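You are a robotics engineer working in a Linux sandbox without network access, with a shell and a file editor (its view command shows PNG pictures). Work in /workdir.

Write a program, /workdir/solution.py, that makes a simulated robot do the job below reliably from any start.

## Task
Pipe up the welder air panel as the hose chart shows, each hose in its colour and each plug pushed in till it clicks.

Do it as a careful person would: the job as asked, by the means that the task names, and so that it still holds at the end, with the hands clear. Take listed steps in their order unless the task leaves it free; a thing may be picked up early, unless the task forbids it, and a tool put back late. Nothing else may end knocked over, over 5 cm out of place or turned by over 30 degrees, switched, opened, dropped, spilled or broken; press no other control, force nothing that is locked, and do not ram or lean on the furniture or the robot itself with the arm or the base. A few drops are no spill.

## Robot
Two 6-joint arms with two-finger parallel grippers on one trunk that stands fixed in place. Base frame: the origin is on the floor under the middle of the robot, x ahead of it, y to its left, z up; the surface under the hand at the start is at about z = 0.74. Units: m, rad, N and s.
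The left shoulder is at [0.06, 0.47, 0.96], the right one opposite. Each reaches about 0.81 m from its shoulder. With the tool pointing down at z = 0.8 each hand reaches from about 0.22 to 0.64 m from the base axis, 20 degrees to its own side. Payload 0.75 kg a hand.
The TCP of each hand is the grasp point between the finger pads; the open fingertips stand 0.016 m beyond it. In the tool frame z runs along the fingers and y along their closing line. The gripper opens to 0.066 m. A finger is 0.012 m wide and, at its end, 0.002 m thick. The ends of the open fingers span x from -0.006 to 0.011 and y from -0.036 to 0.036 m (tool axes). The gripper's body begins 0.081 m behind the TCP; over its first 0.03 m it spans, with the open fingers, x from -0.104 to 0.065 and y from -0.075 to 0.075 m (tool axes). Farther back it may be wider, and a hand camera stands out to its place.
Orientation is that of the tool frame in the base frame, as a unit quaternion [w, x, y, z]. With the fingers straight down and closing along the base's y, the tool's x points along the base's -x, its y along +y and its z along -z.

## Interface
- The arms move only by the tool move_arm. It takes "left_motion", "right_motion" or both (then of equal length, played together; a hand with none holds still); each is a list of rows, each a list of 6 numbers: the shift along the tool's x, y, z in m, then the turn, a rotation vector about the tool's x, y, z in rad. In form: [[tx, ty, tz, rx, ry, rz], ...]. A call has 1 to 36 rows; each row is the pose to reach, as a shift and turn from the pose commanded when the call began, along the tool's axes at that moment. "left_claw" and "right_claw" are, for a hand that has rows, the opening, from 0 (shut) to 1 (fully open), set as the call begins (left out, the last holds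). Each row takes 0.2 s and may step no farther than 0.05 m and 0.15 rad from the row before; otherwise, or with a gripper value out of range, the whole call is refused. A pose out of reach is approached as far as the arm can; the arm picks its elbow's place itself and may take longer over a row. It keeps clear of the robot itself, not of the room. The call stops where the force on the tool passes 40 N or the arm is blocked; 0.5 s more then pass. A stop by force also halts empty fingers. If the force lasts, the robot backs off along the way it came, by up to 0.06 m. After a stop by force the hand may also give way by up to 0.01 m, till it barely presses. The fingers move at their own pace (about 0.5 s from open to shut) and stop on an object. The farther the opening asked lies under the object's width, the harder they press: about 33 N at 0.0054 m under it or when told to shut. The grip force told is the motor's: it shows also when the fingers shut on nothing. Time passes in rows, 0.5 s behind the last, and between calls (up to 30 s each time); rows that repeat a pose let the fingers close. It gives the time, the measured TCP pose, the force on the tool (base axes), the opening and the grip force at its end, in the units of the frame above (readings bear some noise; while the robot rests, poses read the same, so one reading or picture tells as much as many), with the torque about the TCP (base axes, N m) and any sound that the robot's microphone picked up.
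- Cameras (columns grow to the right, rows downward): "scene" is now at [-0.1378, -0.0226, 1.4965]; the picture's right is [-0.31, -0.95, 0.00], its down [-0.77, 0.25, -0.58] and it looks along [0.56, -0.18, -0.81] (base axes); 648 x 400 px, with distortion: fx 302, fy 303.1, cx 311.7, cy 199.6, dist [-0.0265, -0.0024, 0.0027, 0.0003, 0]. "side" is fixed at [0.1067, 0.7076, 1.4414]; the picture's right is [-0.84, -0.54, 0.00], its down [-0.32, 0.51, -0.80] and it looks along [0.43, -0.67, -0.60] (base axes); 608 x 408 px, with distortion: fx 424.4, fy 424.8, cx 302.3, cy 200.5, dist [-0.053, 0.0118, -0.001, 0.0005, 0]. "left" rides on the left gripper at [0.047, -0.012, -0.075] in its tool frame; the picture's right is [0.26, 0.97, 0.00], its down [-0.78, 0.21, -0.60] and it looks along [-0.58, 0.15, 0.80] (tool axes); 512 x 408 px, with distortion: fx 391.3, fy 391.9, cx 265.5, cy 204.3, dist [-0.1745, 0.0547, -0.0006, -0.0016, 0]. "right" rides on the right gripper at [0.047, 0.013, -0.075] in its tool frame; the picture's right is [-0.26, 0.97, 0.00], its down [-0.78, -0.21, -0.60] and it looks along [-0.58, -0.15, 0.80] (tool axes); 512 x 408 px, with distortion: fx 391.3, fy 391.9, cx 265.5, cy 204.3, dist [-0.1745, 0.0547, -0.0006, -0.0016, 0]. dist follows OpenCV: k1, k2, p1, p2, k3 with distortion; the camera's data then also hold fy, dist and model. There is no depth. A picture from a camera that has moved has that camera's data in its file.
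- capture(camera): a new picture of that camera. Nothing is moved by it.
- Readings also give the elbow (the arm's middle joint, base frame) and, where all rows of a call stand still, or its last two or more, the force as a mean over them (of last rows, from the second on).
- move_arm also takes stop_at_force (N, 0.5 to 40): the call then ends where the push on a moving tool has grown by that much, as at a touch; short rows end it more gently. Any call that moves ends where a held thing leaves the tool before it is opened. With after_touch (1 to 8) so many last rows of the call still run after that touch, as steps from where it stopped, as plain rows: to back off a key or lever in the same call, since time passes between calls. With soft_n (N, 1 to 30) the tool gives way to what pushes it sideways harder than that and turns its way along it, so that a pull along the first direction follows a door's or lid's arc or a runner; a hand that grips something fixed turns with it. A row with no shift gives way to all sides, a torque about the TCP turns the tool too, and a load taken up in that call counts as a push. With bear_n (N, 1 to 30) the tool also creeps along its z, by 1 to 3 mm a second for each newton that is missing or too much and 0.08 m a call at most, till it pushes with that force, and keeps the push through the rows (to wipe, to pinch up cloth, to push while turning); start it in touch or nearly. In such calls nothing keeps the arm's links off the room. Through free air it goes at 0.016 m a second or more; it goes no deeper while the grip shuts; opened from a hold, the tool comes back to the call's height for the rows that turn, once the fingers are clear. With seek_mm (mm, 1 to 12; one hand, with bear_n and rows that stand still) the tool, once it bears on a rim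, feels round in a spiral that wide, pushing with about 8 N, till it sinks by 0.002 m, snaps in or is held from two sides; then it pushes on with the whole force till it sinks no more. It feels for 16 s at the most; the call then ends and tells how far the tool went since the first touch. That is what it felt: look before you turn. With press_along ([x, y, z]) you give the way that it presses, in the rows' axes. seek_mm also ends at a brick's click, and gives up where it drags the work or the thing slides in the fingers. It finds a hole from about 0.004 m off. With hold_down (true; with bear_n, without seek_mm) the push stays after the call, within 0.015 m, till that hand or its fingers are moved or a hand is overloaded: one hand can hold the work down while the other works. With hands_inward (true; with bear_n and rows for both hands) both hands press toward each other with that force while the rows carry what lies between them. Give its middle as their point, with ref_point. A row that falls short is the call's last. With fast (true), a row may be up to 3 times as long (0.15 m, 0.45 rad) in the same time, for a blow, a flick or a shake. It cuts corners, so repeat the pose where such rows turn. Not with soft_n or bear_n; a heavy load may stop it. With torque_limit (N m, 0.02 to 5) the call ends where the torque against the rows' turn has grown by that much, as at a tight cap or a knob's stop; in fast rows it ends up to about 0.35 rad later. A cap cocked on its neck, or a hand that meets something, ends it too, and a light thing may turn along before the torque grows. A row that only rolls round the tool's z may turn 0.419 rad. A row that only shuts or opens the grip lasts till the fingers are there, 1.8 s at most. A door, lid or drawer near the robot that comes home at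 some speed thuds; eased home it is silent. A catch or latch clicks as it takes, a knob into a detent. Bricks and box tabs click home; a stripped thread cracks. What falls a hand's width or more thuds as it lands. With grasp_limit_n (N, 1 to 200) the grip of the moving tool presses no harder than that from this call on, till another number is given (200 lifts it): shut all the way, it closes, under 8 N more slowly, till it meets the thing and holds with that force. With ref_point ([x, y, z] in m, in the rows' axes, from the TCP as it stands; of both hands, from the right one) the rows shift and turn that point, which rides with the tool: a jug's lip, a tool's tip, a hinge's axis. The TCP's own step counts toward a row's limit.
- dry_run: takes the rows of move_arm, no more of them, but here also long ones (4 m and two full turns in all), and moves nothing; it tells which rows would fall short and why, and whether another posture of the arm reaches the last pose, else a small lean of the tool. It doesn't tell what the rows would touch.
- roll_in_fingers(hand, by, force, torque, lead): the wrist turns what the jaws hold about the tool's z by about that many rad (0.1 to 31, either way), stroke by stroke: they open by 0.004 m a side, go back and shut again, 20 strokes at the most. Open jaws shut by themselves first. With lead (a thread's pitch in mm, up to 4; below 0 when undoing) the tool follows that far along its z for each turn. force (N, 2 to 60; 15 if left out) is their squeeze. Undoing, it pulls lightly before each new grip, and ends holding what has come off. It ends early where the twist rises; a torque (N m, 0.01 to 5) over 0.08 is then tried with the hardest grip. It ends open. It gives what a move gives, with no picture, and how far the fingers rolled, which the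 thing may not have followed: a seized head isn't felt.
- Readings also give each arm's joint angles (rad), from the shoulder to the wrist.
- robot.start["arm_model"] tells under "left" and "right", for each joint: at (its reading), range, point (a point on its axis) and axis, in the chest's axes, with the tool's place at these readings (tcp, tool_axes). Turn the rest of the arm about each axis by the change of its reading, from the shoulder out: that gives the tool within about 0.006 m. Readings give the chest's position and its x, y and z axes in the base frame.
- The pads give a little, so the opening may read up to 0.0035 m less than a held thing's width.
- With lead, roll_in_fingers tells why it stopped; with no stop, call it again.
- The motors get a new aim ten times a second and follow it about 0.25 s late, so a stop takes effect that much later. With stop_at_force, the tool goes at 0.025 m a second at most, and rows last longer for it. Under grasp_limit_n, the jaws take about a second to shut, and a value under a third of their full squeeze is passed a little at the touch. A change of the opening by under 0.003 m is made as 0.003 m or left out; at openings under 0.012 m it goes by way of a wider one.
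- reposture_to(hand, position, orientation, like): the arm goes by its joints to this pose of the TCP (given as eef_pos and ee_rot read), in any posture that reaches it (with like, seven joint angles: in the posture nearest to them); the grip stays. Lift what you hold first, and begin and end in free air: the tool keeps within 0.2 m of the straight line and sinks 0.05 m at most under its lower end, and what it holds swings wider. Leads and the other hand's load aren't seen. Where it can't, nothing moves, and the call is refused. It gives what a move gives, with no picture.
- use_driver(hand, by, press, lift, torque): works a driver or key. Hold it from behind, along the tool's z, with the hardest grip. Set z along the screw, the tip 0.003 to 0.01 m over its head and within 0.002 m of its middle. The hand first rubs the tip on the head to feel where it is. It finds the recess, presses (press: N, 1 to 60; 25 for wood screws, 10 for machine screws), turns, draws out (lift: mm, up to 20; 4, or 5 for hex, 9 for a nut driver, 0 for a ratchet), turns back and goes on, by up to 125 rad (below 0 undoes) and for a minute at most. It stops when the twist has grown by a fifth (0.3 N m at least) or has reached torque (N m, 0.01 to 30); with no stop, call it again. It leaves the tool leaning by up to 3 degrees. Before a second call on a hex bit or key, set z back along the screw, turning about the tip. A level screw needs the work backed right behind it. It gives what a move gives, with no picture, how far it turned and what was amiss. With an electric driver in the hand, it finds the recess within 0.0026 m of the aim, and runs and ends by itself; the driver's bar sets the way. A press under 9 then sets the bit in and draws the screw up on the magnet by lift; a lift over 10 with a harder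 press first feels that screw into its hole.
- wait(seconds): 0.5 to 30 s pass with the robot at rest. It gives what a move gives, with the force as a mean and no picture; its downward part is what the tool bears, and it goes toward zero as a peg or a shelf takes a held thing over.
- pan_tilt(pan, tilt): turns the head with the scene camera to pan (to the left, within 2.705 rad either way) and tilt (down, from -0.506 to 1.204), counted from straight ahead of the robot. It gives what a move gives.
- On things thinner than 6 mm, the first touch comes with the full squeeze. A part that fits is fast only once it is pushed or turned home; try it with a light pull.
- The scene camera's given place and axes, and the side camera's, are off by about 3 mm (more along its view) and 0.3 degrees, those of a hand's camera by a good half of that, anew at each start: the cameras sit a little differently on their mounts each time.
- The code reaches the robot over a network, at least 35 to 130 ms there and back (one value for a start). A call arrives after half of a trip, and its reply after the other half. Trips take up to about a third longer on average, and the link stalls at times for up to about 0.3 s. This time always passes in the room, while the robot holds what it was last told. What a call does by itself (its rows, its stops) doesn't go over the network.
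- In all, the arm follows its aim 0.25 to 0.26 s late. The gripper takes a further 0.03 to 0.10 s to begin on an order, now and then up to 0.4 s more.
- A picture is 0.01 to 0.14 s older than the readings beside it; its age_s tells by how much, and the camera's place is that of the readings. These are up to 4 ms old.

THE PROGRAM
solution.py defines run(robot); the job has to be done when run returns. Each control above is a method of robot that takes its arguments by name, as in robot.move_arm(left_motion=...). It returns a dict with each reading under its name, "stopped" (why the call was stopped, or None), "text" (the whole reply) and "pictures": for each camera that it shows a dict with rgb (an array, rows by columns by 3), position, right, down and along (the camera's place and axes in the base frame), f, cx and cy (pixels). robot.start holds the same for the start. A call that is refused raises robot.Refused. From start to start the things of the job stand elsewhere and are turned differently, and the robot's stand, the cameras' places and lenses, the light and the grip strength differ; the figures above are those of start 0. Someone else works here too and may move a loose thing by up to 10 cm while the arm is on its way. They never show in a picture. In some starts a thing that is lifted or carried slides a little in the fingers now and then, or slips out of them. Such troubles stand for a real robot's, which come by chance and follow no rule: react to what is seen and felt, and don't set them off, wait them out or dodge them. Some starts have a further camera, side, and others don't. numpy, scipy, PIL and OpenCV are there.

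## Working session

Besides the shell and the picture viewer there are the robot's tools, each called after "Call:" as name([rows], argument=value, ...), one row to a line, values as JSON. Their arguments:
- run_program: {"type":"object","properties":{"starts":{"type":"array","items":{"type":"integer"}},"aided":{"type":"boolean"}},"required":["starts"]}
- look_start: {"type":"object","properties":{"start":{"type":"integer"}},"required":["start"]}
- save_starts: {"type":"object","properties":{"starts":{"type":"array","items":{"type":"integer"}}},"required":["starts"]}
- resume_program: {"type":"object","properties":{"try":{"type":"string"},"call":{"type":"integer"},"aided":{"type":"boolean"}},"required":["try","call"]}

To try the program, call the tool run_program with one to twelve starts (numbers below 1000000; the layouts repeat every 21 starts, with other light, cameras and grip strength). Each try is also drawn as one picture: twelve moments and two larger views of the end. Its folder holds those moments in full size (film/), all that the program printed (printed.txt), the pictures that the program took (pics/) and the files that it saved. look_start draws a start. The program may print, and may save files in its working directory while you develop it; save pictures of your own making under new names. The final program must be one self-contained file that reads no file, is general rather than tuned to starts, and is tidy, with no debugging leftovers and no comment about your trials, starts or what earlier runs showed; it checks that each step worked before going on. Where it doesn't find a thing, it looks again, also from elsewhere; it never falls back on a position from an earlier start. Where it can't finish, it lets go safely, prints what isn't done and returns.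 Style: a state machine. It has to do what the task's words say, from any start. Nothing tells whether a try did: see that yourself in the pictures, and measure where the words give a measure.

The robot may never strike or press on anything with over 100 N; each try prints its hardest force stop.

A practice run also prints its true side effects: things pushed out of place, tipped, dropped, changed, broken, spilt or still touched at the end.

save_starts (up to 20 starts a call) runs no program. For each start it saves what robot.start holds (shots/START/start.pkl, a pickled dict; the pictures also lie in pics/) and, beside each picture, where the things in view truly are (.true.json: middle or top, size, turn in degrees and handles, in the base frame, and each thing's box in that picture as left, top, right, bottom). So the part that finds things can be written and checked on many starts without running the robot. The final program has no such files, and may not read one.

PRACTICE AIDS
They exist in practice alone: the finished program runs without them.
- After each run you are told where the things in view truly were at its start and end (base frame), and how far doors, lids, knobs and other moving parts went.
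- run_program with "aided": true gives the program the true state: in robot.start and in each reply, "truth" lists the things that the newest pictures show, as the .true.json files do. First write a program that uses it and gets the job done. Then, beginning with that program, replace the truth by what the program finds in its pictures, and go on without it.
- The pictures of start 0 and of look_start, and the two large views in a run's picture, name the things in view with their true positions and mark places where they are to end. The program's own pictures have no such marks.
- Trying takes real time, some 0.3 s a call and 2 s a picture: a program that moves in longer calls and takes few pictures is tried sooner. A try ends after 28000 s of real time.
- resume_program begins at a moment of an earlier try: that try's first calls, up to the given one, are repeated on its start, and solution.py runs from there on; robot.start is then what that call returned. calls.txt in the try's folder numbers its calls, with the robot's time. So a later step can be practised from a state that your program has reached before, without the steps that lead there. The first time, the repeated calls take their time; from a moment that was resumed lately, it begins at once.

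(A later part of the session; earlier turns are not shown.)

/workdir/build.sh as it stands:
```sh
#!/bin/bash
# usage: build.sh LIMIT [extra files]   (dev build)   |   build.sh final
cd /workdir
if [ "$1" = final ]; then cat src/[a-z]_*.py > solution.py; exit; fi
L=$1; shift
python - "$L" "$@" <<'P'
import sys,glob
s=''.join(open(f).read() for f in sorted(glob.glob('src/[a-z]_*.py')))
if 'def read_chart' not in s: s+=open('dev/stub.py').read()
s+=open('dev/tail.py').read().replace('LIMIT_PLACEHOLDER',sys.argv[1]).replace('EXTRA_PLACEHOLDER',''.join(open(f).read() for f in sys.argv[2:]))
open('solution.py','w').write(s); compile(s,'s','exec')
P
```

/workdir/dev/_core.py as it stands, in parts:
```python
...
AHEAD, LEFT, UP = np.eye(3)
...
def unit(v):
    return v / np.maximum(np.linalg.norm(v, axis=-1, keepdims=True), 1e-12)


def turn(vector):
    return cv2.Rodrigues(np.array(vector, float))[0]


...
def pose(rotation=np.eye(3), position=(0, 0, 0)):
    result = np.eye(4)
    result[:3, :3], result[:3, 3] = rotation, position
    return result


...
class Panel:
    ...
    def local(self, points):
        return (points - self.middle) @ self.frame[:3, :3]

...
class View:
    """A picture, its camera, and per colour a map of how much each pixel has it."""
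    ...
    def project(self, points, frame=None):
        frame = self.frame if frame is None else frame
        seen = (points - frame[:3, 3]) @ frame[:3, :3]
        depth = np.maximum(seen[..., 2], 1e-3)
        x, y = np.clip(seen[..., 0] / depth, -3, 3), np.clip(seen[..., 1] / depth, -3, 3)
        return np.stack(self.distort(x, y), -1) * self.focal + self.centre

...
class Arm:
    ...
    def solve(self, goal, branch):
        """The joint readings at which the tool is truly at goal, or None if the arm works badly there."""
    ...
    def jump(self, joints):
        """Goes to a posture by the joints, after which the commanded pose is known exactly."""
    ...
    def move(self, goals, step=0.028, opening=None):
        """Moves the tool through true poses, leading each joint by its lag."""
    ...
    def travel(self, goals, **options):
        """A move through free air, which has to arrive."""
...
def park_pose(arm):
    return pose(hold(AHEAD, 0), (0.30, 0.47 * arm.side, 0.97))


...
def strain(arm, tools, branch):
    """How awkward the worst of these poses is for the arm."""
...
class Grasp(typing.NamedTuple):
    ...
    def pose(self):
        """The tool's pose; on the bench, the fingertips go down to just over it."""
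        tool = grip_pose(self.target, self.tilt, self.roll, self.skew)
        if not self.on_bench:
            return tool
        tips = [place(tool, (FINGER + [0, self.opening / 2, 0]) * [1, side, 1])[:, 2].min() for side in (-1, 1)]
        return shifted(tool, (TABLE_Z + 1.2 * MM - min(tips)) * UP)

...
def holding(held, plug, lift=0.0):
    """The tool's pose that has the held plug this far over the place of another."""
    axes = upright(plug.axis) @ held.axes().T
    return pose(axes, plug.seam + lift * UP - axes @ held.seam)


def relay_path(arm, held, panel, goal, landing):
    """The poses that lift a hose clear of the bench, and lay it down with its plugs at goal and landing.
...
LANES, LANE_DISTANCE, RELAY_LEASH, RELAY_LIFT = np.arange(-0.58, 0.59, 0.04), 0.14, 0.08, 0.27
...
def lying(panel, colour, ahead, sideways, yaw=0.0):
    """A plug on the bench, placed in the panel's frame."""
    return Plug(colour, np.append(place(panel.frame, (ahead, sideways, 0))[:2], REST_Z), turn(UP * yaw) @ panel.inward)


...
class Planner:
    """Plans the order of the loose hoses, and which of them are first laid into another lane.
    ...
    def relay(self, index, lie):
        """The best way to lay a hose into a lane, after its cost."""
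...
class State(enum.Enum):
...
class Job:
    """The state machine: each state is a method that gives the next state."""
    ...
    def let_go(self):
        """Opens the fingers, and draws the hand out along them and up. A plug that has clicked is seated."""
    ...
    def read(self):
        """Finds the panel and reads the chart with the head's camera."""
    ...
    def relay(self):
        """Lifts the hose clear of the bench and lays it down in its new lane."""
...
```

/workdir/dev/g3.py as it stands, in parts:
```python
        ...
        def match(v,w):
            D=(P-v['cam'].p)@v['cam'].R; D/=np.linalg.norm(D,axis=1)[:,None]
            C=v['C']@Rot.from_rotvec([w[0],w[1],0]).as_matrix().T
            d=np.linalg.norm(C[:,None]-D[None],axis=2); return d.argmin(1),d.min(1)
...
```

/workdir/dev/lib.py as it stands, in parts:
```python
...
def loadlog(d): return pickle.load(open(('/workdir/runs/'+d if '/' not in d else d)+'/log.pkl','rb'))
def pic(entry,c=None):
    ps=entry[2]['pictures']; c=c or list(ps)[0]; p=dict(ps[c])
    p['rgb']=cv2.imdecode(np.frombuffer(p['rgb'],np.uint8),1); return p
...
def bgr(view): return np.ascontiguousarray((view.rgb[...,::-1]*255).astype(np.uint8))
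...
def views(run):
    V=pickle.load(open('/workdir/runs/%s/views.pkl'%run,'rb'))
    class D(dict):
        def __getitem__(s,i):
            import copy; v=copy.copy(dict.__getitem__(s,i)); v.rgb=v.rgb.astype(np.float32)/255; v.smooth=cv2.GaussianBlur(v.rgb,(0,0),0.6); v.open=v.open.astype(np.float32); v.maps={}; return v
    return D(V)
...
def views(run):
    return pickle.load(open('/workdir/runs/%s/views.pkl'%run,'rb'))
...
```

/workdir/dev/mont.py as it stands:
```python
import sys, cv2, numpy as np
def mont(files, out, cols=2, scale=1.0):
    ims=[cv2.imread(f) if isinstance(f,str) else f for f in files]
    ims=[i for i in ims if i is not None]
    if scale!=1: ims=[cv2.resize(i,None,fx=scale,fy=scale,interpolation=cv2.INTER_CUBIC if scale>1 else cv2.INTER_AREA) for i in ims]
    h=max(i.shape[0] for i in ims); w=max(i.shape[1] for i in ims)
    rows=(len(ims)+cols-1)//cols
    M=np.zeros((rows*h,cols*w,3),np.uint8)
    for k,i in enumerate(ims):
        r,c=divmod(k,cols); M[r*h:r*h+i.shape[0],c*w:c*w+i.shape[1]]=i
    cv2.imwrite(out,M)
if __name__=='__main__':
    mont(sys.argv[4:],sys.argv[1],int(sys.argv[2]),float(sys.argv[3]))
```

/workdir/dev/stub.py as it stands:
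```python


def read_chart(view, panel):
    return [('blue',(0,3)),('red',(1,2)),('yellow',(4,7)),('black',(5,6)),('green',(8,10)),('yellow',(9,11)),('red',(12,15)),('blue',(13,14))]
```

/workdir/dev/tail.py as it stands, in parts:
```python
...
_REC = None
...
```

View /workdir/pics/b.png

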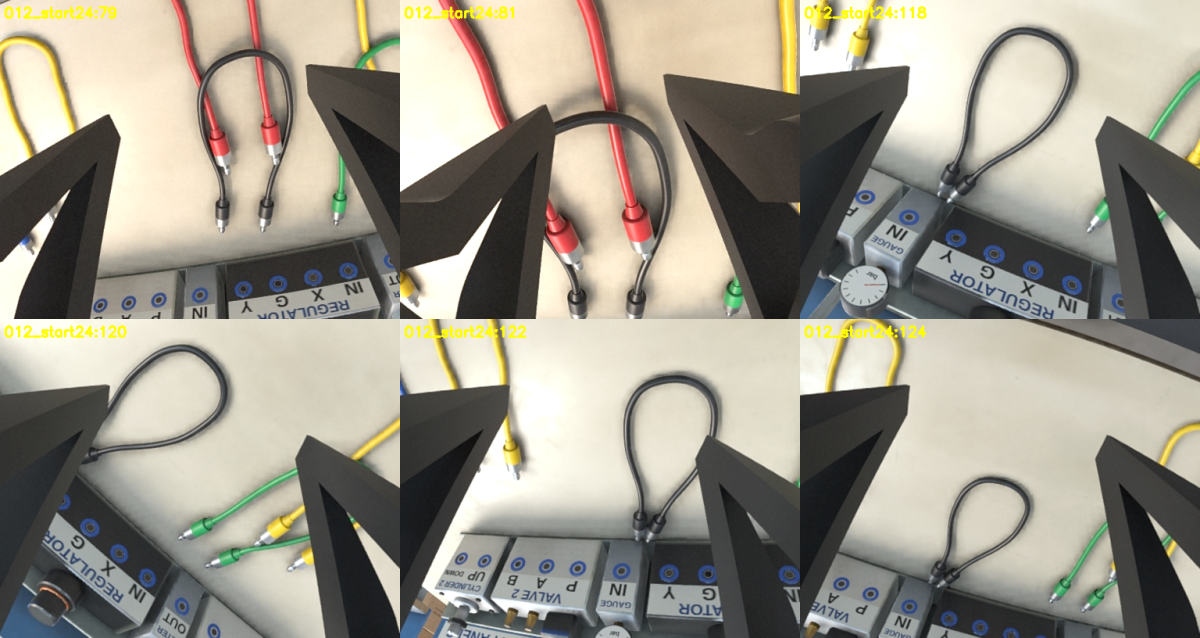

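View /workdir/pics/a.png

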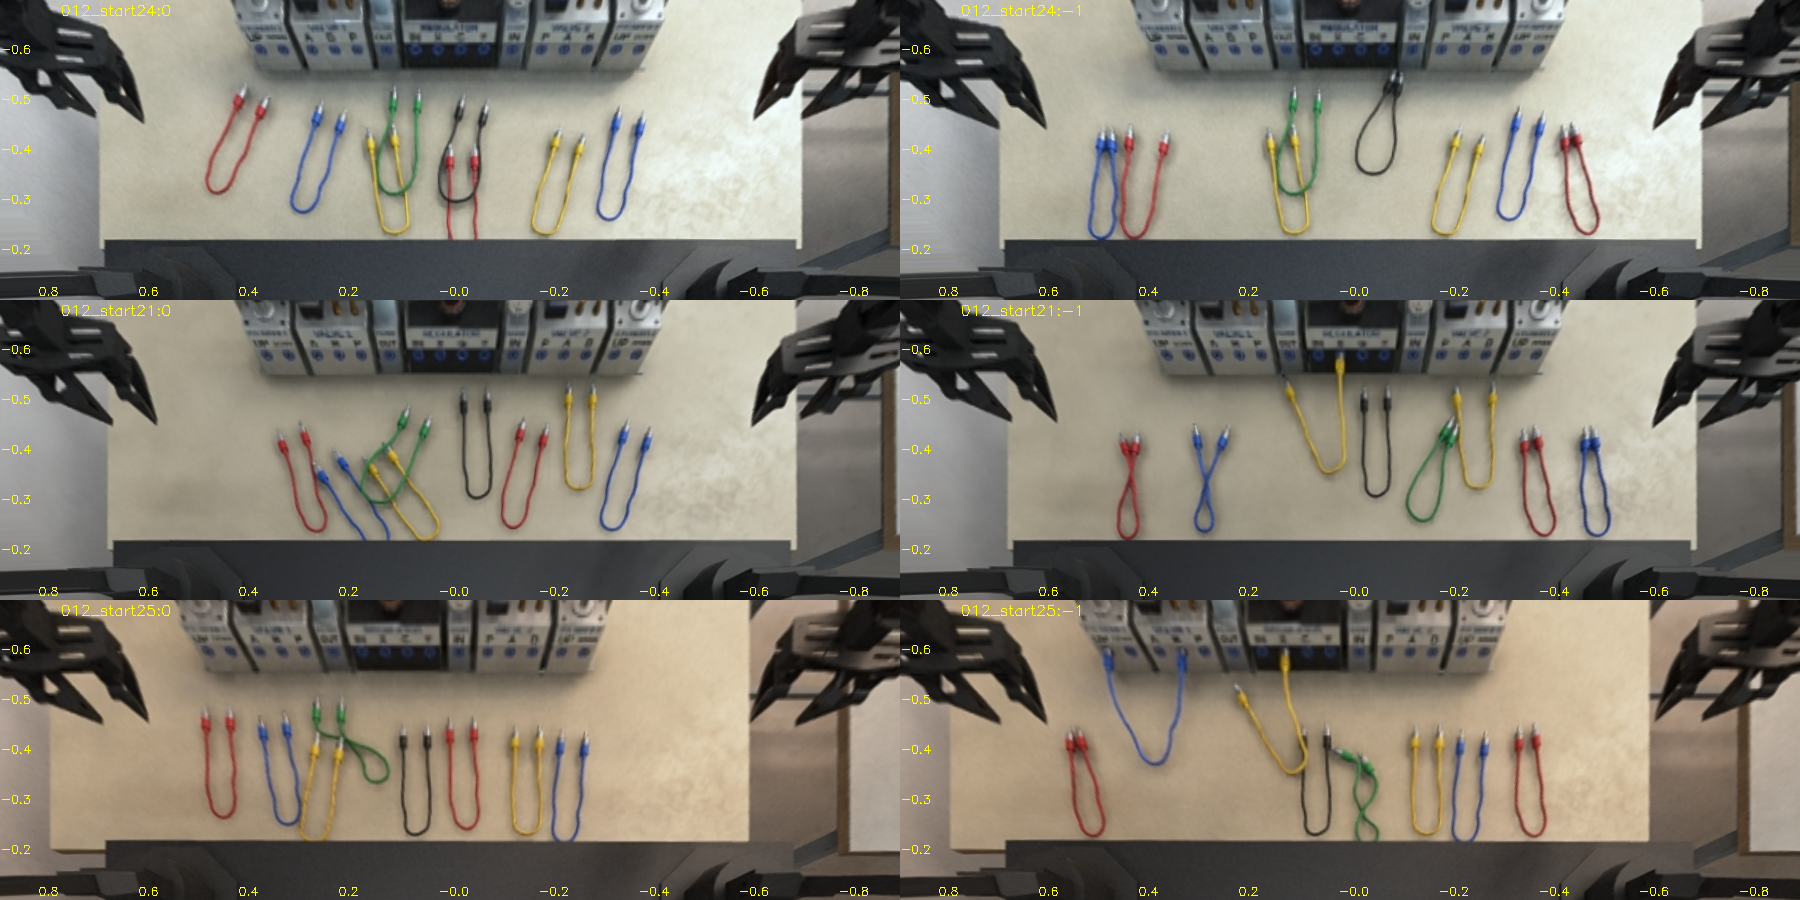

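```bash
cd /workdir/dev; cat > r1.py <<'E'
import re,sys,glob
for run in sorted(glob.glob('/workdir/runs/%s*'%sys.argv[1])):
    L=open(run+'/trace.txt').read().split('\n'); known={}
    pend=None
    for i,l in enumerate(L):
        m=re.match(r'\s+(\*?)\s?(\d+) (\w+) \[(\S+) (\S+) (\S+)\]/(\S+)/(\S+) s(\S+)',l)
        if m: known[int(m.group(2))]=(int(m.group(4)),int(m.group(5)),int(m.group(7)))
        m=re.match(r'GRASP ([a-z]+)(\d+) t=(\d+) \S+ (\w) .* at \[(\S+) (\S+) \S+\]/(\S+)/.* leash (\d+) land \[(\S+) (\S+)',l)
        if m:
            p=int(m.group(2)); q={0:3,3:0,1:2,2:1,4:7,7:4,5:6,6:5,8:10,10:8,9:11,11:9,12:15,15:12,13:14,14:13}[p]
            g=(run[-7:],m.group(1),p,m.group(3),m.group(4),known.get(p),known.get(q),int(m.group(8)),int(m.group(10)))
        if l.startswith('RELAY'): pend=g; known.pop(p,0); known.pop(q,0); pq=(p,q)
        if pend and l.startswith(('CHOOSE','RECOVER')):
            print(*pend[:5],'A',pend[5],'B',pend[6],'leash',pend[7],'land',pend[8],'->','A',known.get(pq[0]),'B',known.get(pq[1])); pend=None
E
python r1.py 012; for s in 27 28 30 25; do python tr.py 012_start$s | cut -c1-200; done
```

```text
start21 red 2 33 l A (-122, 296, 21) B (-138, 342, 20) leash 109 land 485 -> A (-142, 433, -3) B None
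start21 blue 13 73 r A (-116, -347, -14) B (-131, -393, -14) leash 97 land -525 -> A (-135, -464, 4) B (-132, -483, 15)
start21 red 12 103 r A (-111, -140, -12) B (-124, -187, -12) leash 97 land -405 -> A (-138, -346, 5) B (-130, -372, 14)
start21 blue 3 136 l A (-171, 224, 35) B (-199, 261, 34) leash 121 land 365 -> A (-129, 256, -21) B (-127, 310, 10)
start21 green 8 229 l A (-68, 107, -18) B (-95, 56, -21) leash 103 land -85 -> A (-112, -3, 12) B (-128, -40, -18)
start21 green 10 288 r A (-127, -40, -18) B (-110, -1, 10) leash 97 land -115 -> A (-145, -184, -19) B (-131, -170, -29)
start24 red 1 37 l A (-73, 370, -25) B (-175, -1, 1) leash 97 land 395 -> A (-136, 434, -4) B (-145, 364, -13)
start24 red 12 138 r A (-173, -1, 1) B (-173, -49, 1) leash 97 land -485 -> A (-138, -421, 7) B (-132, -444, 18)
start24 blue 0 173 l A (-101, 214, -18) B (-86, 260, -18) leash 97 land 525 -> A (-141, 468, 1) B (-139, 489, -10)
start25 red 1 36 l A (-96, 383, 2) B (-95, 335, 3) leash 97 land 395 -> A (-139, 453, 4) B (-134, 433, 16)
start25 red 15 82 r A (-118, -101, 3) B (-116, -149, 3) leash 103 land -485 -> A (-136, -435, 1) B (-130, -468, 8)
start25 green 8 130 l A (-72, 159, -12) B (-79, 114, -3) leash 121 land -165 -> A (-162, -86, 65) B (-184, -132, 36)
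start25 yellow 7 176 l A (-157, 129, -5) B (-147, 165, -10) leash 97 land 125 -> A (-140, 66, -6) B (-132, 91, -15)
start27 red 2 38 l A (-166, 326, -18) B (-152, 372, -18) leash 97 land 445 -> A (-134, 408, 9) B (-137, 438, 1)
start27 blue 14 70 r A (-58, -433, -25) B (-34, -395, -28) leash 97 land -435 -> A (-151, -549, -11) B (-144, -527, -22)
start27 red 12 101 r A (-108, -125, -17) B (-124, -170, -17) leash 85 land -365 -> A (-138, -305, 6) B (-132, -327, 17)
start27 green 10 133 r A (-134, 51, -11) B (-144, 5, -11) leash 103 land -165 -> A (-140, -109, 2) B (-167, -172, -46)
start28 red 2 35 l A (-75, 307, -24) B (-54, 351, -24) leash 97 land 445 -> A (-125, 379, 9) B (-127, 397, -3)
start28 red 12 79 r A (-143, -122, 1) B (-144, -170, 1) leash 97 land -485 -> A (-123, -435, -18) B (-127, -453, -6)
start28 yellow 9 113 r A (-110, -219, 10) B (-110, -238, 23) leash 97 land -285 -> A (-139, -232, 1) B (-136, -260, 9)
start28 green 10 141 r A (-123, 30, 6) B (-127, 78, 6) leash 103 land -115 -> A (-142, -171, -1) B (-138, -148, -11)
start30 red 2 39 l A (-179, 331, -18) B (-165, 377, -17) leash 97 land 445 -> A (-138, 403, 6) B (-137, 440, 2)
start30 red 12 76 r A (-111, -117, 20) B (-95, -163, 21) leash 97 land -525 -> A (-139, -461, 9) B (-135, -480, 21)
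start30 blue 3 119 l A (-126, 204, 3) B (-127, 253, 3) leash 97 land 325 -> A (-140, 275, 2) B (-138, 293, -11)
start30 green 8 155 r A (-112, 80, -13) B (-124, 58, -42) leash 109 land -165 -> A (-139, -101, 3) B (-138, -121, 15)

red2 t=38 #23 l 0.00 c0.0 at [-166 326 7]/-18/0 s0.88 leash 97 >[-140 445 8]o0 g4.6
blue14 t=70 #42 r 0.00 c0.0 at [-58 -433 7]/-25/0 s0.92 leash 97 >[-140 -435 8]o0 g4.8
red12 t=101 #61 r 0.00 c0.7 at [-108 -125 7]/-17/1 s0.93 leash 85 >[-140 -365 8]o0 g4.6
green10 t=133 #80 r 0.00 c0.9 at [-134 51 7]/-11/0 s0.86 leash 103 >[-140 -165 8]o0 g4.6
blue0 t=166 #99 l 0.55 c0.5 at [-114 252 7]/-1/0 s0.90 >[-121 211 8]o0 g14.6 {0.5,-0.6>14.5 f24/14!}
blue3 t=198 #128 l 0.55 r0.12 k0.2 o32 c5.4 at [-54 253 7]/-33/-0 s0.88 g14.9 {0.1,-0.2>16.4 f41/16!}
yellow4 t=234 #160 l 0.55 k0.2 o32 c1.6 at [-43 154 8]/-1/0 s0.91 >[-30 111 8]o0 g14.9 {-1.1,0.7>15.2 f32/15!}
yellow7 t=267 #190 l 0.75 k0.2 o32 c4.8 at [-27 95 8]/-17/0 s0.85 g14.6 {0.0,0.9>15.0 f24/15!}

red2 t=35 #21 l 0.00 c0.0 at [-75 307 6]/-24/-0 s0.89 leash 97 >[-140 445 8]o0 g5.3
red12 t=79 #43 r 0.00 c0.0 at [-143 -122 8]/1/0 s0.91 leash 97 >[-140 -485 8]o0 g4.9
yellow9 t=113 #64 r 0.00 c0.0 at [-110 -219 8]/10/1 s0.88 leash 97 >[-140 -285 8]o0 g5.3
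green10 t=141 #83 r 0.25 c2.6 at [-123 30 8]/6/1 s0.91 leash 103 >[-140 -115 8]o0 g5.3
yellow7 t=174 #102 l 0.55 c0.0 at [-38 99 8]/2/1 s0.89 >[-110 151 8]o0 g14.7 {-0.6,-0.9>16.8 f32/15!}
yellow4 t=206 #133 l 0.75 c1.2 at [-46 115 8]/27/0 s0.88 g14.7 {-0.4,-0.1>16.3 f32/14!}
black5 t=239 #162 l 0.55 r0.06 c0.5 at [-72 -33 7]/1/1 s0.84 >[-120 -23 8]o0 g15.0 {-0.9,0.5>17.8 f32/13!}
black6 t=294 #206 l 0.75 o21 c8.1 at [-26 41 7]/-17/1 s0.65 g14.3
 !t=300 #214 carry: the plug sits badly in the fingers
 SET_DOWN black6 t=302 #214
black6 t=315 #221 l 0.65 r0.12 c5.6 at [-34 39 7]/-22/0 s0.63 g14.7 {-0.8,-0.1>18.4 f41/16! STOP}

red2 t=39 #23 l 0.00 c0.0 at [-179 331 6]/-18/0 s0.89 leash 97 >[-140 445 8]o0 g5.3
red12 t=76 #45 r 0.00 c0.0 at [-111 -117 7]/20/2 s0.94 leash 97 >[-140 -525 8]o0 g5.3
blue3 t=119 #66 l 0.00 c0.0 at [-126 204 7]/3/1 s0.90 leash 97 >[-140 325 8]o0 g4.8
green8 t=155 #86 r 0.25 k0.4 c6.6 at [-112 80 8]/-13/6 s0.87 leash 109 >[-140 -165 8]o0 g3.4
yellow7 t=190 #106 r 0.55 c0.3 at [-76 135 7]/24/1 s0.91 >[-120 161 8]o0 g14.6 {0.5,-0.5>16.5 f32/16!}
yellow4 t=231 #139 l 0.55 r-0.12 k-0.2 o32 c3.0 at [-86 155 7]/49/1 s0.91 g15.0 {-1.7,0.3>15.7 f32/16! STOP}
black5 t=280 #177 r 0.65 c4.9 at [-115 -27 7]/-34/0 s0.69 >[-120 -23 8]o0 g14.6 {1.3,0.4>16.4 f41/18!}
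black6 t=316 #208 r 0.55 r0.12 k0.2 o32 c6.0 at [-64 -16 7]/-42/-0 s0.75 g15.0 {0.1,0.8>16.4 f32/18!}

red1 t=36 #21 l 0.00 c0.0 at [-96 383 7]/2/1 s0.92 leash 97 >[-140 395 8]o0 g5.0
red15 t=82 #52 r 0.00 c0.0 at [-118 -101 7]/3/1 s0.91 leash 103 >[-140 -485 8]o0 g4.8
green8 t=114 #71 l 0.00 c1.4 at [-77 163 7]/-1/0 s0.90 leash 121 >[-140 -165 8]o0 g0.0
 !t=114 #71 grasp: the fingers closed to 0.0 mm
green8 t=130 #83 l 0.00 c0.8 at [-72 159 7]/-12/0 s0.92 leash 121 >[-140 -165 8]o0 g4.6
yellow4 t=159 #102 l 0.00 c2.0 at [-147 165 7]/-10/-0 s0.91 leash 79 >[-140 75 8]o0 g0.0
 !t=159 #102 grasp: the fingers closed to 0.0 mm
yellow7 t=176 #115 l 0.00 c0.0 at [-157 129 8]/-5/-1 s0.90 leash 97 >[-140 125 8]o0 g4.5
blue0 t=205 #134 l 0.55 r0.06 c4.0 at [-113 271 7]/8/1 s0.91 >[-110 221 8]o0 g14.7 g14.6 {-0.3,0.7>28.6 f48/14 STOP}
 !t=226 #149 push: the plug gives way in the fingers [0 blue -1.9 s0.83] [0 blue -1.9 s0.82] [0 blue -1.2 s0.85]
blue0 t=253 #173 l 0.35 c3.1 at [-13 351 49]/1/1 s0.85 g14.6 {?,?>16.9 f32/11!}
blue3 t=274 #189 l 0.75 r-0.06 c3.8 at [-52 213 7]/-39/-0 s0.84 g14.6 {0.1,-0.3>17.0 f32/13!}
yellow7 t=314 #219 l 0.65 c0.5 at [-140 65 8]/-5/0 s0.89 >[-30 91 8]o0 g14.6 {0.2,-0.4>15.4 f32/13!}
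```

```bash
cd /workdir/runs; ls 012_start28 012_start28/film; grep -h "^RELAY" 012_start2[14578]/trace.txt 012_start30/trace.txt | tr '\n' ';'; for s in 21 24 25 27 28 30; do echo; ls 012_start$s/film | tr '\n' ' '; done
```

```text
012_start28:
calls.txt
film
film.png
log.pkl
pics
printed.txt
solution.py
trace.txt
views.pkl

012_start28/film:
00_0s.png
01_23s.png
02_40s.png
03_74s.png
04_93s.png
05_119s.png
06_144s.png
07_178s.png
08_209s.png
09_263s.png
10_311s.png
11_347s.png
RELAY red2 t=40 #29 ;RELAY blue13 t=81 #54 ;RELAY red12 t=112 #73 ;RELAY blue3 t=143 #92 ;RELAY green8 t=236 #155 ;RELAY green10 t=296 #190 ;RELAY red1 t=45 #30 ;RELAY red12 t=146 #90 ;RELAY blue0 t=182 #110 ;RELAY red1 t=44 #30 ;RELAY red15 t=89 #60 ;RELAY green8 t=138 #92 ;RELAY yellow7 t=184 #124 ;RELAY red2 t=46 #31 ;RELAY blue14 t=78 #51 ;RELAY red12 t=109 #70 ;RELAY green10 t=140 #88 ;RELAY red2 t=42 #29 ;RELAY red12 t=87 #52 ;RELAY yellow9 t=121 #73 ;RELAY green10 t=148 #91 ;RELAY red2 t=48 #32 ;RELAY red12 t=84 #54 ;RELAY blue3 t=126 #74 ;RELAY green8 t=163 #94 ;
00_0s.png 01_18s.png 02_39s.png 03_62s.png 04_89s.png 05_111s.png 06_143s.png 07_170s.png 08_215s.png 09_272s.png 10_324s.png 11_370s.png 
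00_0s.png 01_13s.png 02_42s.png 03_62s.png 04_85s.png 05_114s.png 06_138s.png 07_175s.png 08_215s.png 09_258s.png 10_330s.png 11_352s.png 
00_0s.png 01_18s.png 02_38s.png 03_65s.png 04_85s.png 05_115s.png 06_138s.png 07_176s.png 08_211s.png 09_261s.png 10_308s.png 11_344s.png 
00_0s.png 01_18s.png 02_43s.png 03_70s.png 04_87s.png 05_106s.png 06_128s.png 07_153s.png 08_186s.png 09_234s.png 10_278s.png 11_297s.png 
00_0s.png 01_23s.png 02_40s.png 03_74s.png 04_93s.png 05_119s.png 06_144s.png 07_178s.png 08_209s.png 09_263s.png 10_311s.png 11_347s.png 
00_0s.png 01_18s.png 02_39s.png 03_64s.png 04_81s.png 05_114s.png 06_138s.png 07_177s.png 08_212s.png 09_265s.png 10_310s.png 11_348s.png 
```

```bash
cd /workdir; ls dev | tr '\n' ' '; cat > dev/x20.py <<'E'
_VAR = [0]
def _watch(j, point):
    other = [a for a in j.arms if a is not j.arm][0]
    best = None
    for dy in (0.42, 0.5, 0.6):
        for dx in (0.0, -0.1):
            eye = np.array([0.33 + dx, point[1] - j.arm.side * dy, 0.93]); along = unit(np.array([0.33, point[1], 0.86]) - eye)
            for spin in np.arange(0, 6.28, 0.3):
                right = unit(np.cross(along, UP)); cam = pose(np.column_stack([right, np.cross(along, right), along]) @ turn(UP * spin), eye)
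                tool = cam @ np.linalg.inv(other.mount)
                c = strain(other, [tool], 1) + dy + 50 * (tool[2, 3] < 0.85)
                if best is None or c < best[0]: best = (c, tool)
    print('watch', best[0])
    if best[0] < 40: other.jump(other.solve(best[1], 1))
    return other
def _relay(j):
    arm, end, step, panel = j.arm, j.end, j.step, j.panel
    k = _VAR[0]; _VAR[0] += 1
    print('RELAY variant', k, 't=%.0f' % _REC.clock)
    lane = panel.local(np.array([step.landing.seam, step.goal.seam]))
    path = relay_path(arm, arm.held, panel, step.goal, step.landing)
    table = [((0.08, 0, .175), (0.06, 0.3, .125), (0.03, 0.8, .065), (0, 1, .005)),
             ((0.08, -0.3, .175), (0.06, -0.3, .12), (0.03, -0.3, .06), (0.015, -0.3, .02), (0, 1.3, .005)),
             ((0.08, -0.3, .175), (0.06, -0.3, .12), (0.03, 0, .075), (0.015, 1.3, .05), (0, 1.3, .005)),
             ((0.08, -0.5, .175), (0.06, 0.3, .125), (0.03, 1.3, .065), (0, 1.5, .005))][k % 4]
    tools = [holding(arm.held, lying(panel, end.colour, lane[1, 0] + a, lane[0, 1] + b * (lane[1, 1] - lane[0, 1])), c) for a, b, c in table]
    end.relays = end.partner.relays = end.relays + 1
    other = _watch(j, step.goal.seam)
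    arm.travel(path[:3], step=0.025)
    end.plug, end.partner.plug = step.goal, step.landing
    if k == 0:
        j.robot.capture(camera=other.hand)
        for t in tools:
            arm.move([t], step=0.02); j.robot.capture(camera=other.hand)
    else:
        arm.move(tools, step=0.02)
    j.let_go()
    j.robot.capture(camera=other.hand)
    other.jump(other.solve(park_pose(other), 1))
    j.step = None
    return State.FIND
Job.relay = _relay
def _choose(j):
    _REC.job = j
    print('CHOOSE')
    k = _VAR[0]
    if k >= 4 or _REC.clock > 230: return State.FINISH
    pl = Planner(j.ends, j.panel, j.arms)
    port = (1, 13, 1, 13)[k]; lane = (0.5, -0.5, 0.42, -0.42)[k]
    index = [i for i, h in enumerate(pl.hoses) if port in (h[0].port, h[1].port)][0]
    j.step = pl.relay(index, len(pl.hoses) + int(np.argmin(abs(LANES - lane))))[1]; j.end = j.step.end
    return State.APPROACH if j.end.fresh and j.end.looks else State.FIND
Job.choose = _choose
E
./build.sh 4 dev/x20.py
```

```text
_alt.py _core.py b1.py b2.py b3.py b4.py b5.py b6.py b7.py ba0.pkl ba1.pkl ba5.pkl c0.py c1.py c2.py cr.py e1.py e2.py ed.py g1.py g2.py g3.py g4.py g5.py g6.py g7.py g8.py g9.py geo.py h1.py h2.py h3.py h4.py i1.py i2.py i3.py i4.py k1.py k2.py k3.py k4.py k5.py k6.py k7.py k8.py k9.py lay.py lib.py m1.png m2.png mont.py o1.py o2.py p1.py p2.py p3.py r1.py replay.py show.py stub.py t1.py t2.py tail.py tr.py x1.py x2.py x3.py x4.py z1.py z2.py z3.py z4.py z5.py z6.py z7.py z8.py z9.py 
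```

Call:
run_program(starts=[25,28,30])

```text
start 25: the program ran to its end; ended at 156 s after 119 calls; force stops 0; side effects: none; picture: runs/013_start25/film.png
truly, at the start (base frame, m): blue air hose middle [0.329, 0.33, 0.744]; blue hose plug middle [0.435, 0.371, 0.748], turned -81.0 degrees; blue hose plug middle [0.443, 0.323, 0.748], turned -81.0 degrees; red air hose middle [0.343, 0.455, 0.744]; red hose plug middle [0.453, 0.482, 0.748], turned -88.0 degrees; red hose plug middle [0.455, 0.434, 0.748], turned -88.0 degrees; yellow air hose middle [0.288, 0.261, 0.744]; yellow hose plug middle [0.402, 0.265, 0.748], turned -101.0 degrees; yellow hose plug middle [0.392, 0.218, 0.748], turned -100.0 degrees; black air hose middle [0.309, 0.066, 0.744]; black hose plug middle [0.419, 0.092, 0.748], turned -89.0 degrees; black hose plug middle [0.42, 0.044, 0.748], turned -89.0 degrees; green air hose middle [0.394, 0.183, 0.745]; green hose plug middle [0.473, 0.263, 0.748], turned -91.0 degrees; green hose plug middle [0.47, 0.214, 0.748], turned -93.0 degrees; yellow air hose middle [0.305, -0.153, 0.744]
truly, at the end (base frame, m): blue air hose middle [0.329, 0.33, 0.744]; blue hose plug middle [0.435, 0.371, 0.748], turned -81.0 degrees; blue hose plug middle [0.443, 0.323, 0.748], turned -81.0 degrees; red air hose middle [0.309, 0.469, 0.746]; red hose plug middle [0.418, 0.468, 0.748], turned 101.0 degrees; red hose plug middle [0.419, 0.487, 0.748], turned 89.0 degrees; yellow air hose middle [0.288, 0.261, 0.744]; yellow hose plug middle [0.402, 0.265, 0.748], turned -101.0 degrees; yellow hose plug middle [0.392, 0.218, 0.748], turned -100.0 degrees; black air hose middle [0.309, 0.066, 0.744]; black hose plug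 middle [0.419, 0.092, 0.748], turned -89.0 degrees; black hose plug middle [0.42, 0.044, 0.748], turned -89.0 degrees; green air hose middle [0.394, 0.183, 0.745]; green hose plug middle [0.473, 0.263, 0.748], turned -91.0 degrees; green hose plug middle [0.47, 0.214, 0.748], turned -93.0 degrees; yellow air hose middle [0.305, -0.153, 0.744]
NOT seated 0 setbacks 0 clock 156 real 728

start 28: the program ran to its end; ended at 151 s after 114 calls; force stops 0; side effects: none; picture: runs/013_start28/film.png
truly, at the start (base frame, m): blue air hose middle [0.273, 0.274, 0.744]; blue hose plug middle [0.373, 0.327, 0.748], turned -74.0 degrees; blue hose plug middle [0.386, 0.281, 0.748], turned -74.0 degrees; red air hose middle [0.383, 0.425, 0.744]; red hose plug middle [0.493, 0.401, 0.748], turned -114.0 degrees; red hose plug middle [0.474, 0.357, 0.748], turned -114.0 degrees; yellow air hose middle [0.401, 0.172, 0.744]; yellow hose plug middle [0.512, 0.197, 0.748], turned -90.0 degrees; yellow hose plug middle [0.512, 0.149, 0.748], turned -90.0 degrees; black air hose middle [0.363, -0.006, 0.744]; black hose plug middle [0.474, 0.016, 0.748], turned -91.0 degrees; black hose plug middle [0.473, -0.032, 0.748], turned -91.0 degrees; green air hose middle [0.315, 0.095, 0.744]; green hose plug middle [0.423, 0.128, 0.748], turned -85.0 degrees; green hose plug middle [0.427, 0.08, 0.748], turned -85.0 degrees; yellow air hose middle [0.333, -0.206, 0.744]
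truly, at the end (base frame, m): blue air hose middle [0.273, 0.274, 0.744]; blue hose plug middle [0.373, 0.326, 0.748], turned -76.0 degrees; blue hose plug middle [0.386, 0.281, 0.748], turned -74.0 degrees; red air hose middle [0.316, 0.441, 0.744]; red hose plug middle [0.427, 0.52, 0.748], turned -70.0 degrees; red hose plug middle [0.408, 0.339, 0.748], turned -121.0 degrees; yellow air hose middle [0.401, 0.172, 0.744]; yellow hose plug middle [0.512, 0.197, 0.748], turned -90.0 degrees; yellow hose plug middle [0.512, 0.149, 0.748], turned -90.0 degrees; black air hose middle [0.363, -0.006, 0.744]; black hose plug middle [0.474, 0.016, 0.748], turned -91.0 degrees; black hose plug middle [0.473, -0.032, 0.748], turned -91.0 degrees; green air hose middle [0.315, 0.095, 0.744]; green hose plug middle [0.423, 0.128, 0.748], turned -85.0 degrees; green hose plug middle [0.427, 0.08, 0.748], turned -85.0 degrees; yellow air hose middle [0.333, -0.206, 0.744]
NOT seated 0 setbacks 0 clock 151 real 777

start 30: the program ran to its end; ended at 187 s after 146 calls; force stops 0; side effects: none; picture: runs/013_start30/film.png
truly, at the start (base frame, m): blue air hose middle [0.311, 0.125, 0.744]; blue hose plug middle [0.422, 0.153, 0.748], turned -88.0 degrees; blue hose plug middle [0.423, 0.105, 0.748], turned -88.0 degrees; red air hose middle [0.274, 0.29, 0.744]; red hose plug middle [0.387, 0.278, 0.748], turned -108.0 degrees; red hose plug middle [0.372, 0.233, 0.748], turned -108.0 degrees; yellow air hose middle [0.365, 0.009, 0.748]; yellow hose plug middle [0.461, 0.061, 0.748], turned -71.0 degrees; yellow hose plug middle [0.471, 0.043, 0.748], turned -66.0 degrees; black air hose middle [0.329, -0.082, 0.744]; black hose plug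 middle [0.436, -0.128, 0.748], turned -125.0 degrees; black hose plug middle [0.398, -0.169, 0.748], turned -127.0 degrees; green air hose middle [0.338, 0.021, 0.753]; green hose plug middle [0.437, -0.02, 0.75], turned 77.0 degrees; green hose plug middle [0.426, -0.043, 0.749], turned 46.0 degrees; yellow air hose middle [0.38, -0.383, 0.744]
truly, at the end (base frame, m): blue air hose middle [0.311, 0.125, 0.744]; blue hose plug middle [0.422, 0.153, 0.748], turned -88.0 degrees; blue hose plug middle [0.423, 0.105, 0.748], turned -88.0 degrees; red air hose middle [0.298, 0.339, 0.747]; red hose plug middle [0.403, 0.29, 0.748], turned 79.0 degrees; red hose plug middle [0.413, 0.359, 0.748], turned 87.0 degrees; yellow air hose middle [0.365, 0.009, 0.748]; yellow hose plug middle [0.461, 0.061, 0.748], turned -71.0 degrees; yellow hose plug middle [0.471, 0.043, 0.748], turned -66.0 degrees; black air hose middle [0.329, -0.082, 0.744]; black hose plug middle [0.436, -0.128, 0.748], turned -125.0 degrees; black hose plug middle [0.398, -0.169, 0.748], turned -127.0 degrees; green air hose middle [0.338, 0.021, 0.753]; green hose plug middle [0.437, -0.02, 0.75], turned 77.0 degrees; green hose plug middle [0.426, -0.043, 0.749], turned 46.0 degrees; yellow air hose middle [0.38, -0.383, 0.744]
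NOT seated 0 setbacks 1 clock 187 real 985
```

```bash
cd /workdir/dev; python r1.py 013; grep -h "watch\|variant" ../runs/013*/trace.txt | tr '\n' ';'; cat > r2.py <<'E'
from lib import *
ims=[]
for run in sys.argv[1:]:
    L=loadlog(run); V=views(run); row=[]
    for i,e in enumerate(L):
        if e[0]=='capture' and i not in V and e[1]['camera']!='scene':
            v=View(pic(e)); im=bgr(v)
            u=v.project(v.eye+v.frame[:3,2]*0.4+UP*0.05)-v.project(v.eye+v.frame[:3,2]*0.4); ang=np.degrees(np.arctan2(u[0],-u[1]))
            im=cv2.warpAffine(im,cv2.getRotationMatrix2D((256,204),ang,1),(512,408))[30:380,86:426]
            cv2.putText(im,'%s:%d'%(run[-2:],i),(5,22),0,0.6,(0,255,255),2); row.append(im)
    ims+= row[:5]
while len(ims)%5: ims.append(ims[0]*0)
cv2.imwrite('/workdir/pics/a.png',np.vstack([np.hstack(ims[k:k+5]) for k in range(0,len(ims),5)]))
E
python r2.py 013_start25 013_start28 013_start30
```

```text
start25 red 2 30 l A (-95, 335, 2) B (-96, 383, 2) leash 97 land 525 -> A (-138, 483, -1) B (-157, 535, 39)
start25 blue 13 66 r A (-142, -320, -4) B (-146, -368, -4) leash 97 land -525 -> A (-140, -479, -6) B (-142, -537, -8)
start25 red 2 99 l A (-137, 484, -2) B (-156, 536, 40) leash 97 land 445 -> A (-132, 368, 11) B (-131, 387, -1)
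start25 blue 13 129 r A (-139, -479, -6) B (-142, -536, -8) leash 97 land -445 -> A (-137, -370, -1) B (-134, -388, 12)
start28 red 1 30 l A (-56, 351, -24) B (-77, 308, -24) leash 97 land 475 -> A (-140, 537, 7) B (-135, 519, 19)
start28 blue 13 63 r A (-91, -347, -13) B (-104, -392, -15) leash 97 land -525 -> A (-138, -450, -14) B (-138, -468, -3)
start28 red 1 93 l A (-139, 538, 7) B (-135, 520, 19) leash 91 land 395 -> A (-126, 471, 10) B None
start28 blue 13 125 r A (-137, -450, -14) B (-137, -469, -3) leash 97 land -445 -> A (-98, -413, -11) B (-104, -449, -6)
start30 red 2 29 l A (-179, 331, -18) B (-165, 377, -18) leash 97 land 525 -> A (-90, 489, -6) B (-94, 515, 20)
start30 blue 13 62 r A (-66, -366, 2) B (-65, -414, 2) leash 97 land -525 -> A (-127, -481, 2) B None
start30 red 2 117 l A (-109, 709, 86) B (-81, 701, 56) leash 97 land 395 -> A (-138, 459, -2) B (-148, 390, -10)
start30 blue 13 160 r A (-123, -481, 18) B None leash 97 land -445 -> A (-136, -375, -1) B (-133, -419, 2)
RELAY variant 0 t=38;watch 0.5;RELAY variant 1 t=73;watch 0.42;RELAY variant 2 t=106;watch 0.42;RELAY variant 3 t=136;watch 0.42;RELAY variant 0 t=37;watch 0.5;RELAY variant 1 t=70;watch 0.42;RELAY variant 2 t=101;watch 0.42;RELAY variant 3 t=132;watch 0.42;RELAY variant 0 t=38;watch 0.42;RELAY variant 1 t=71;watch 0.5;RELAY variant 2 t=124;watch 0.42;RELAY variant 3 t=168;watch 0.42;
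```

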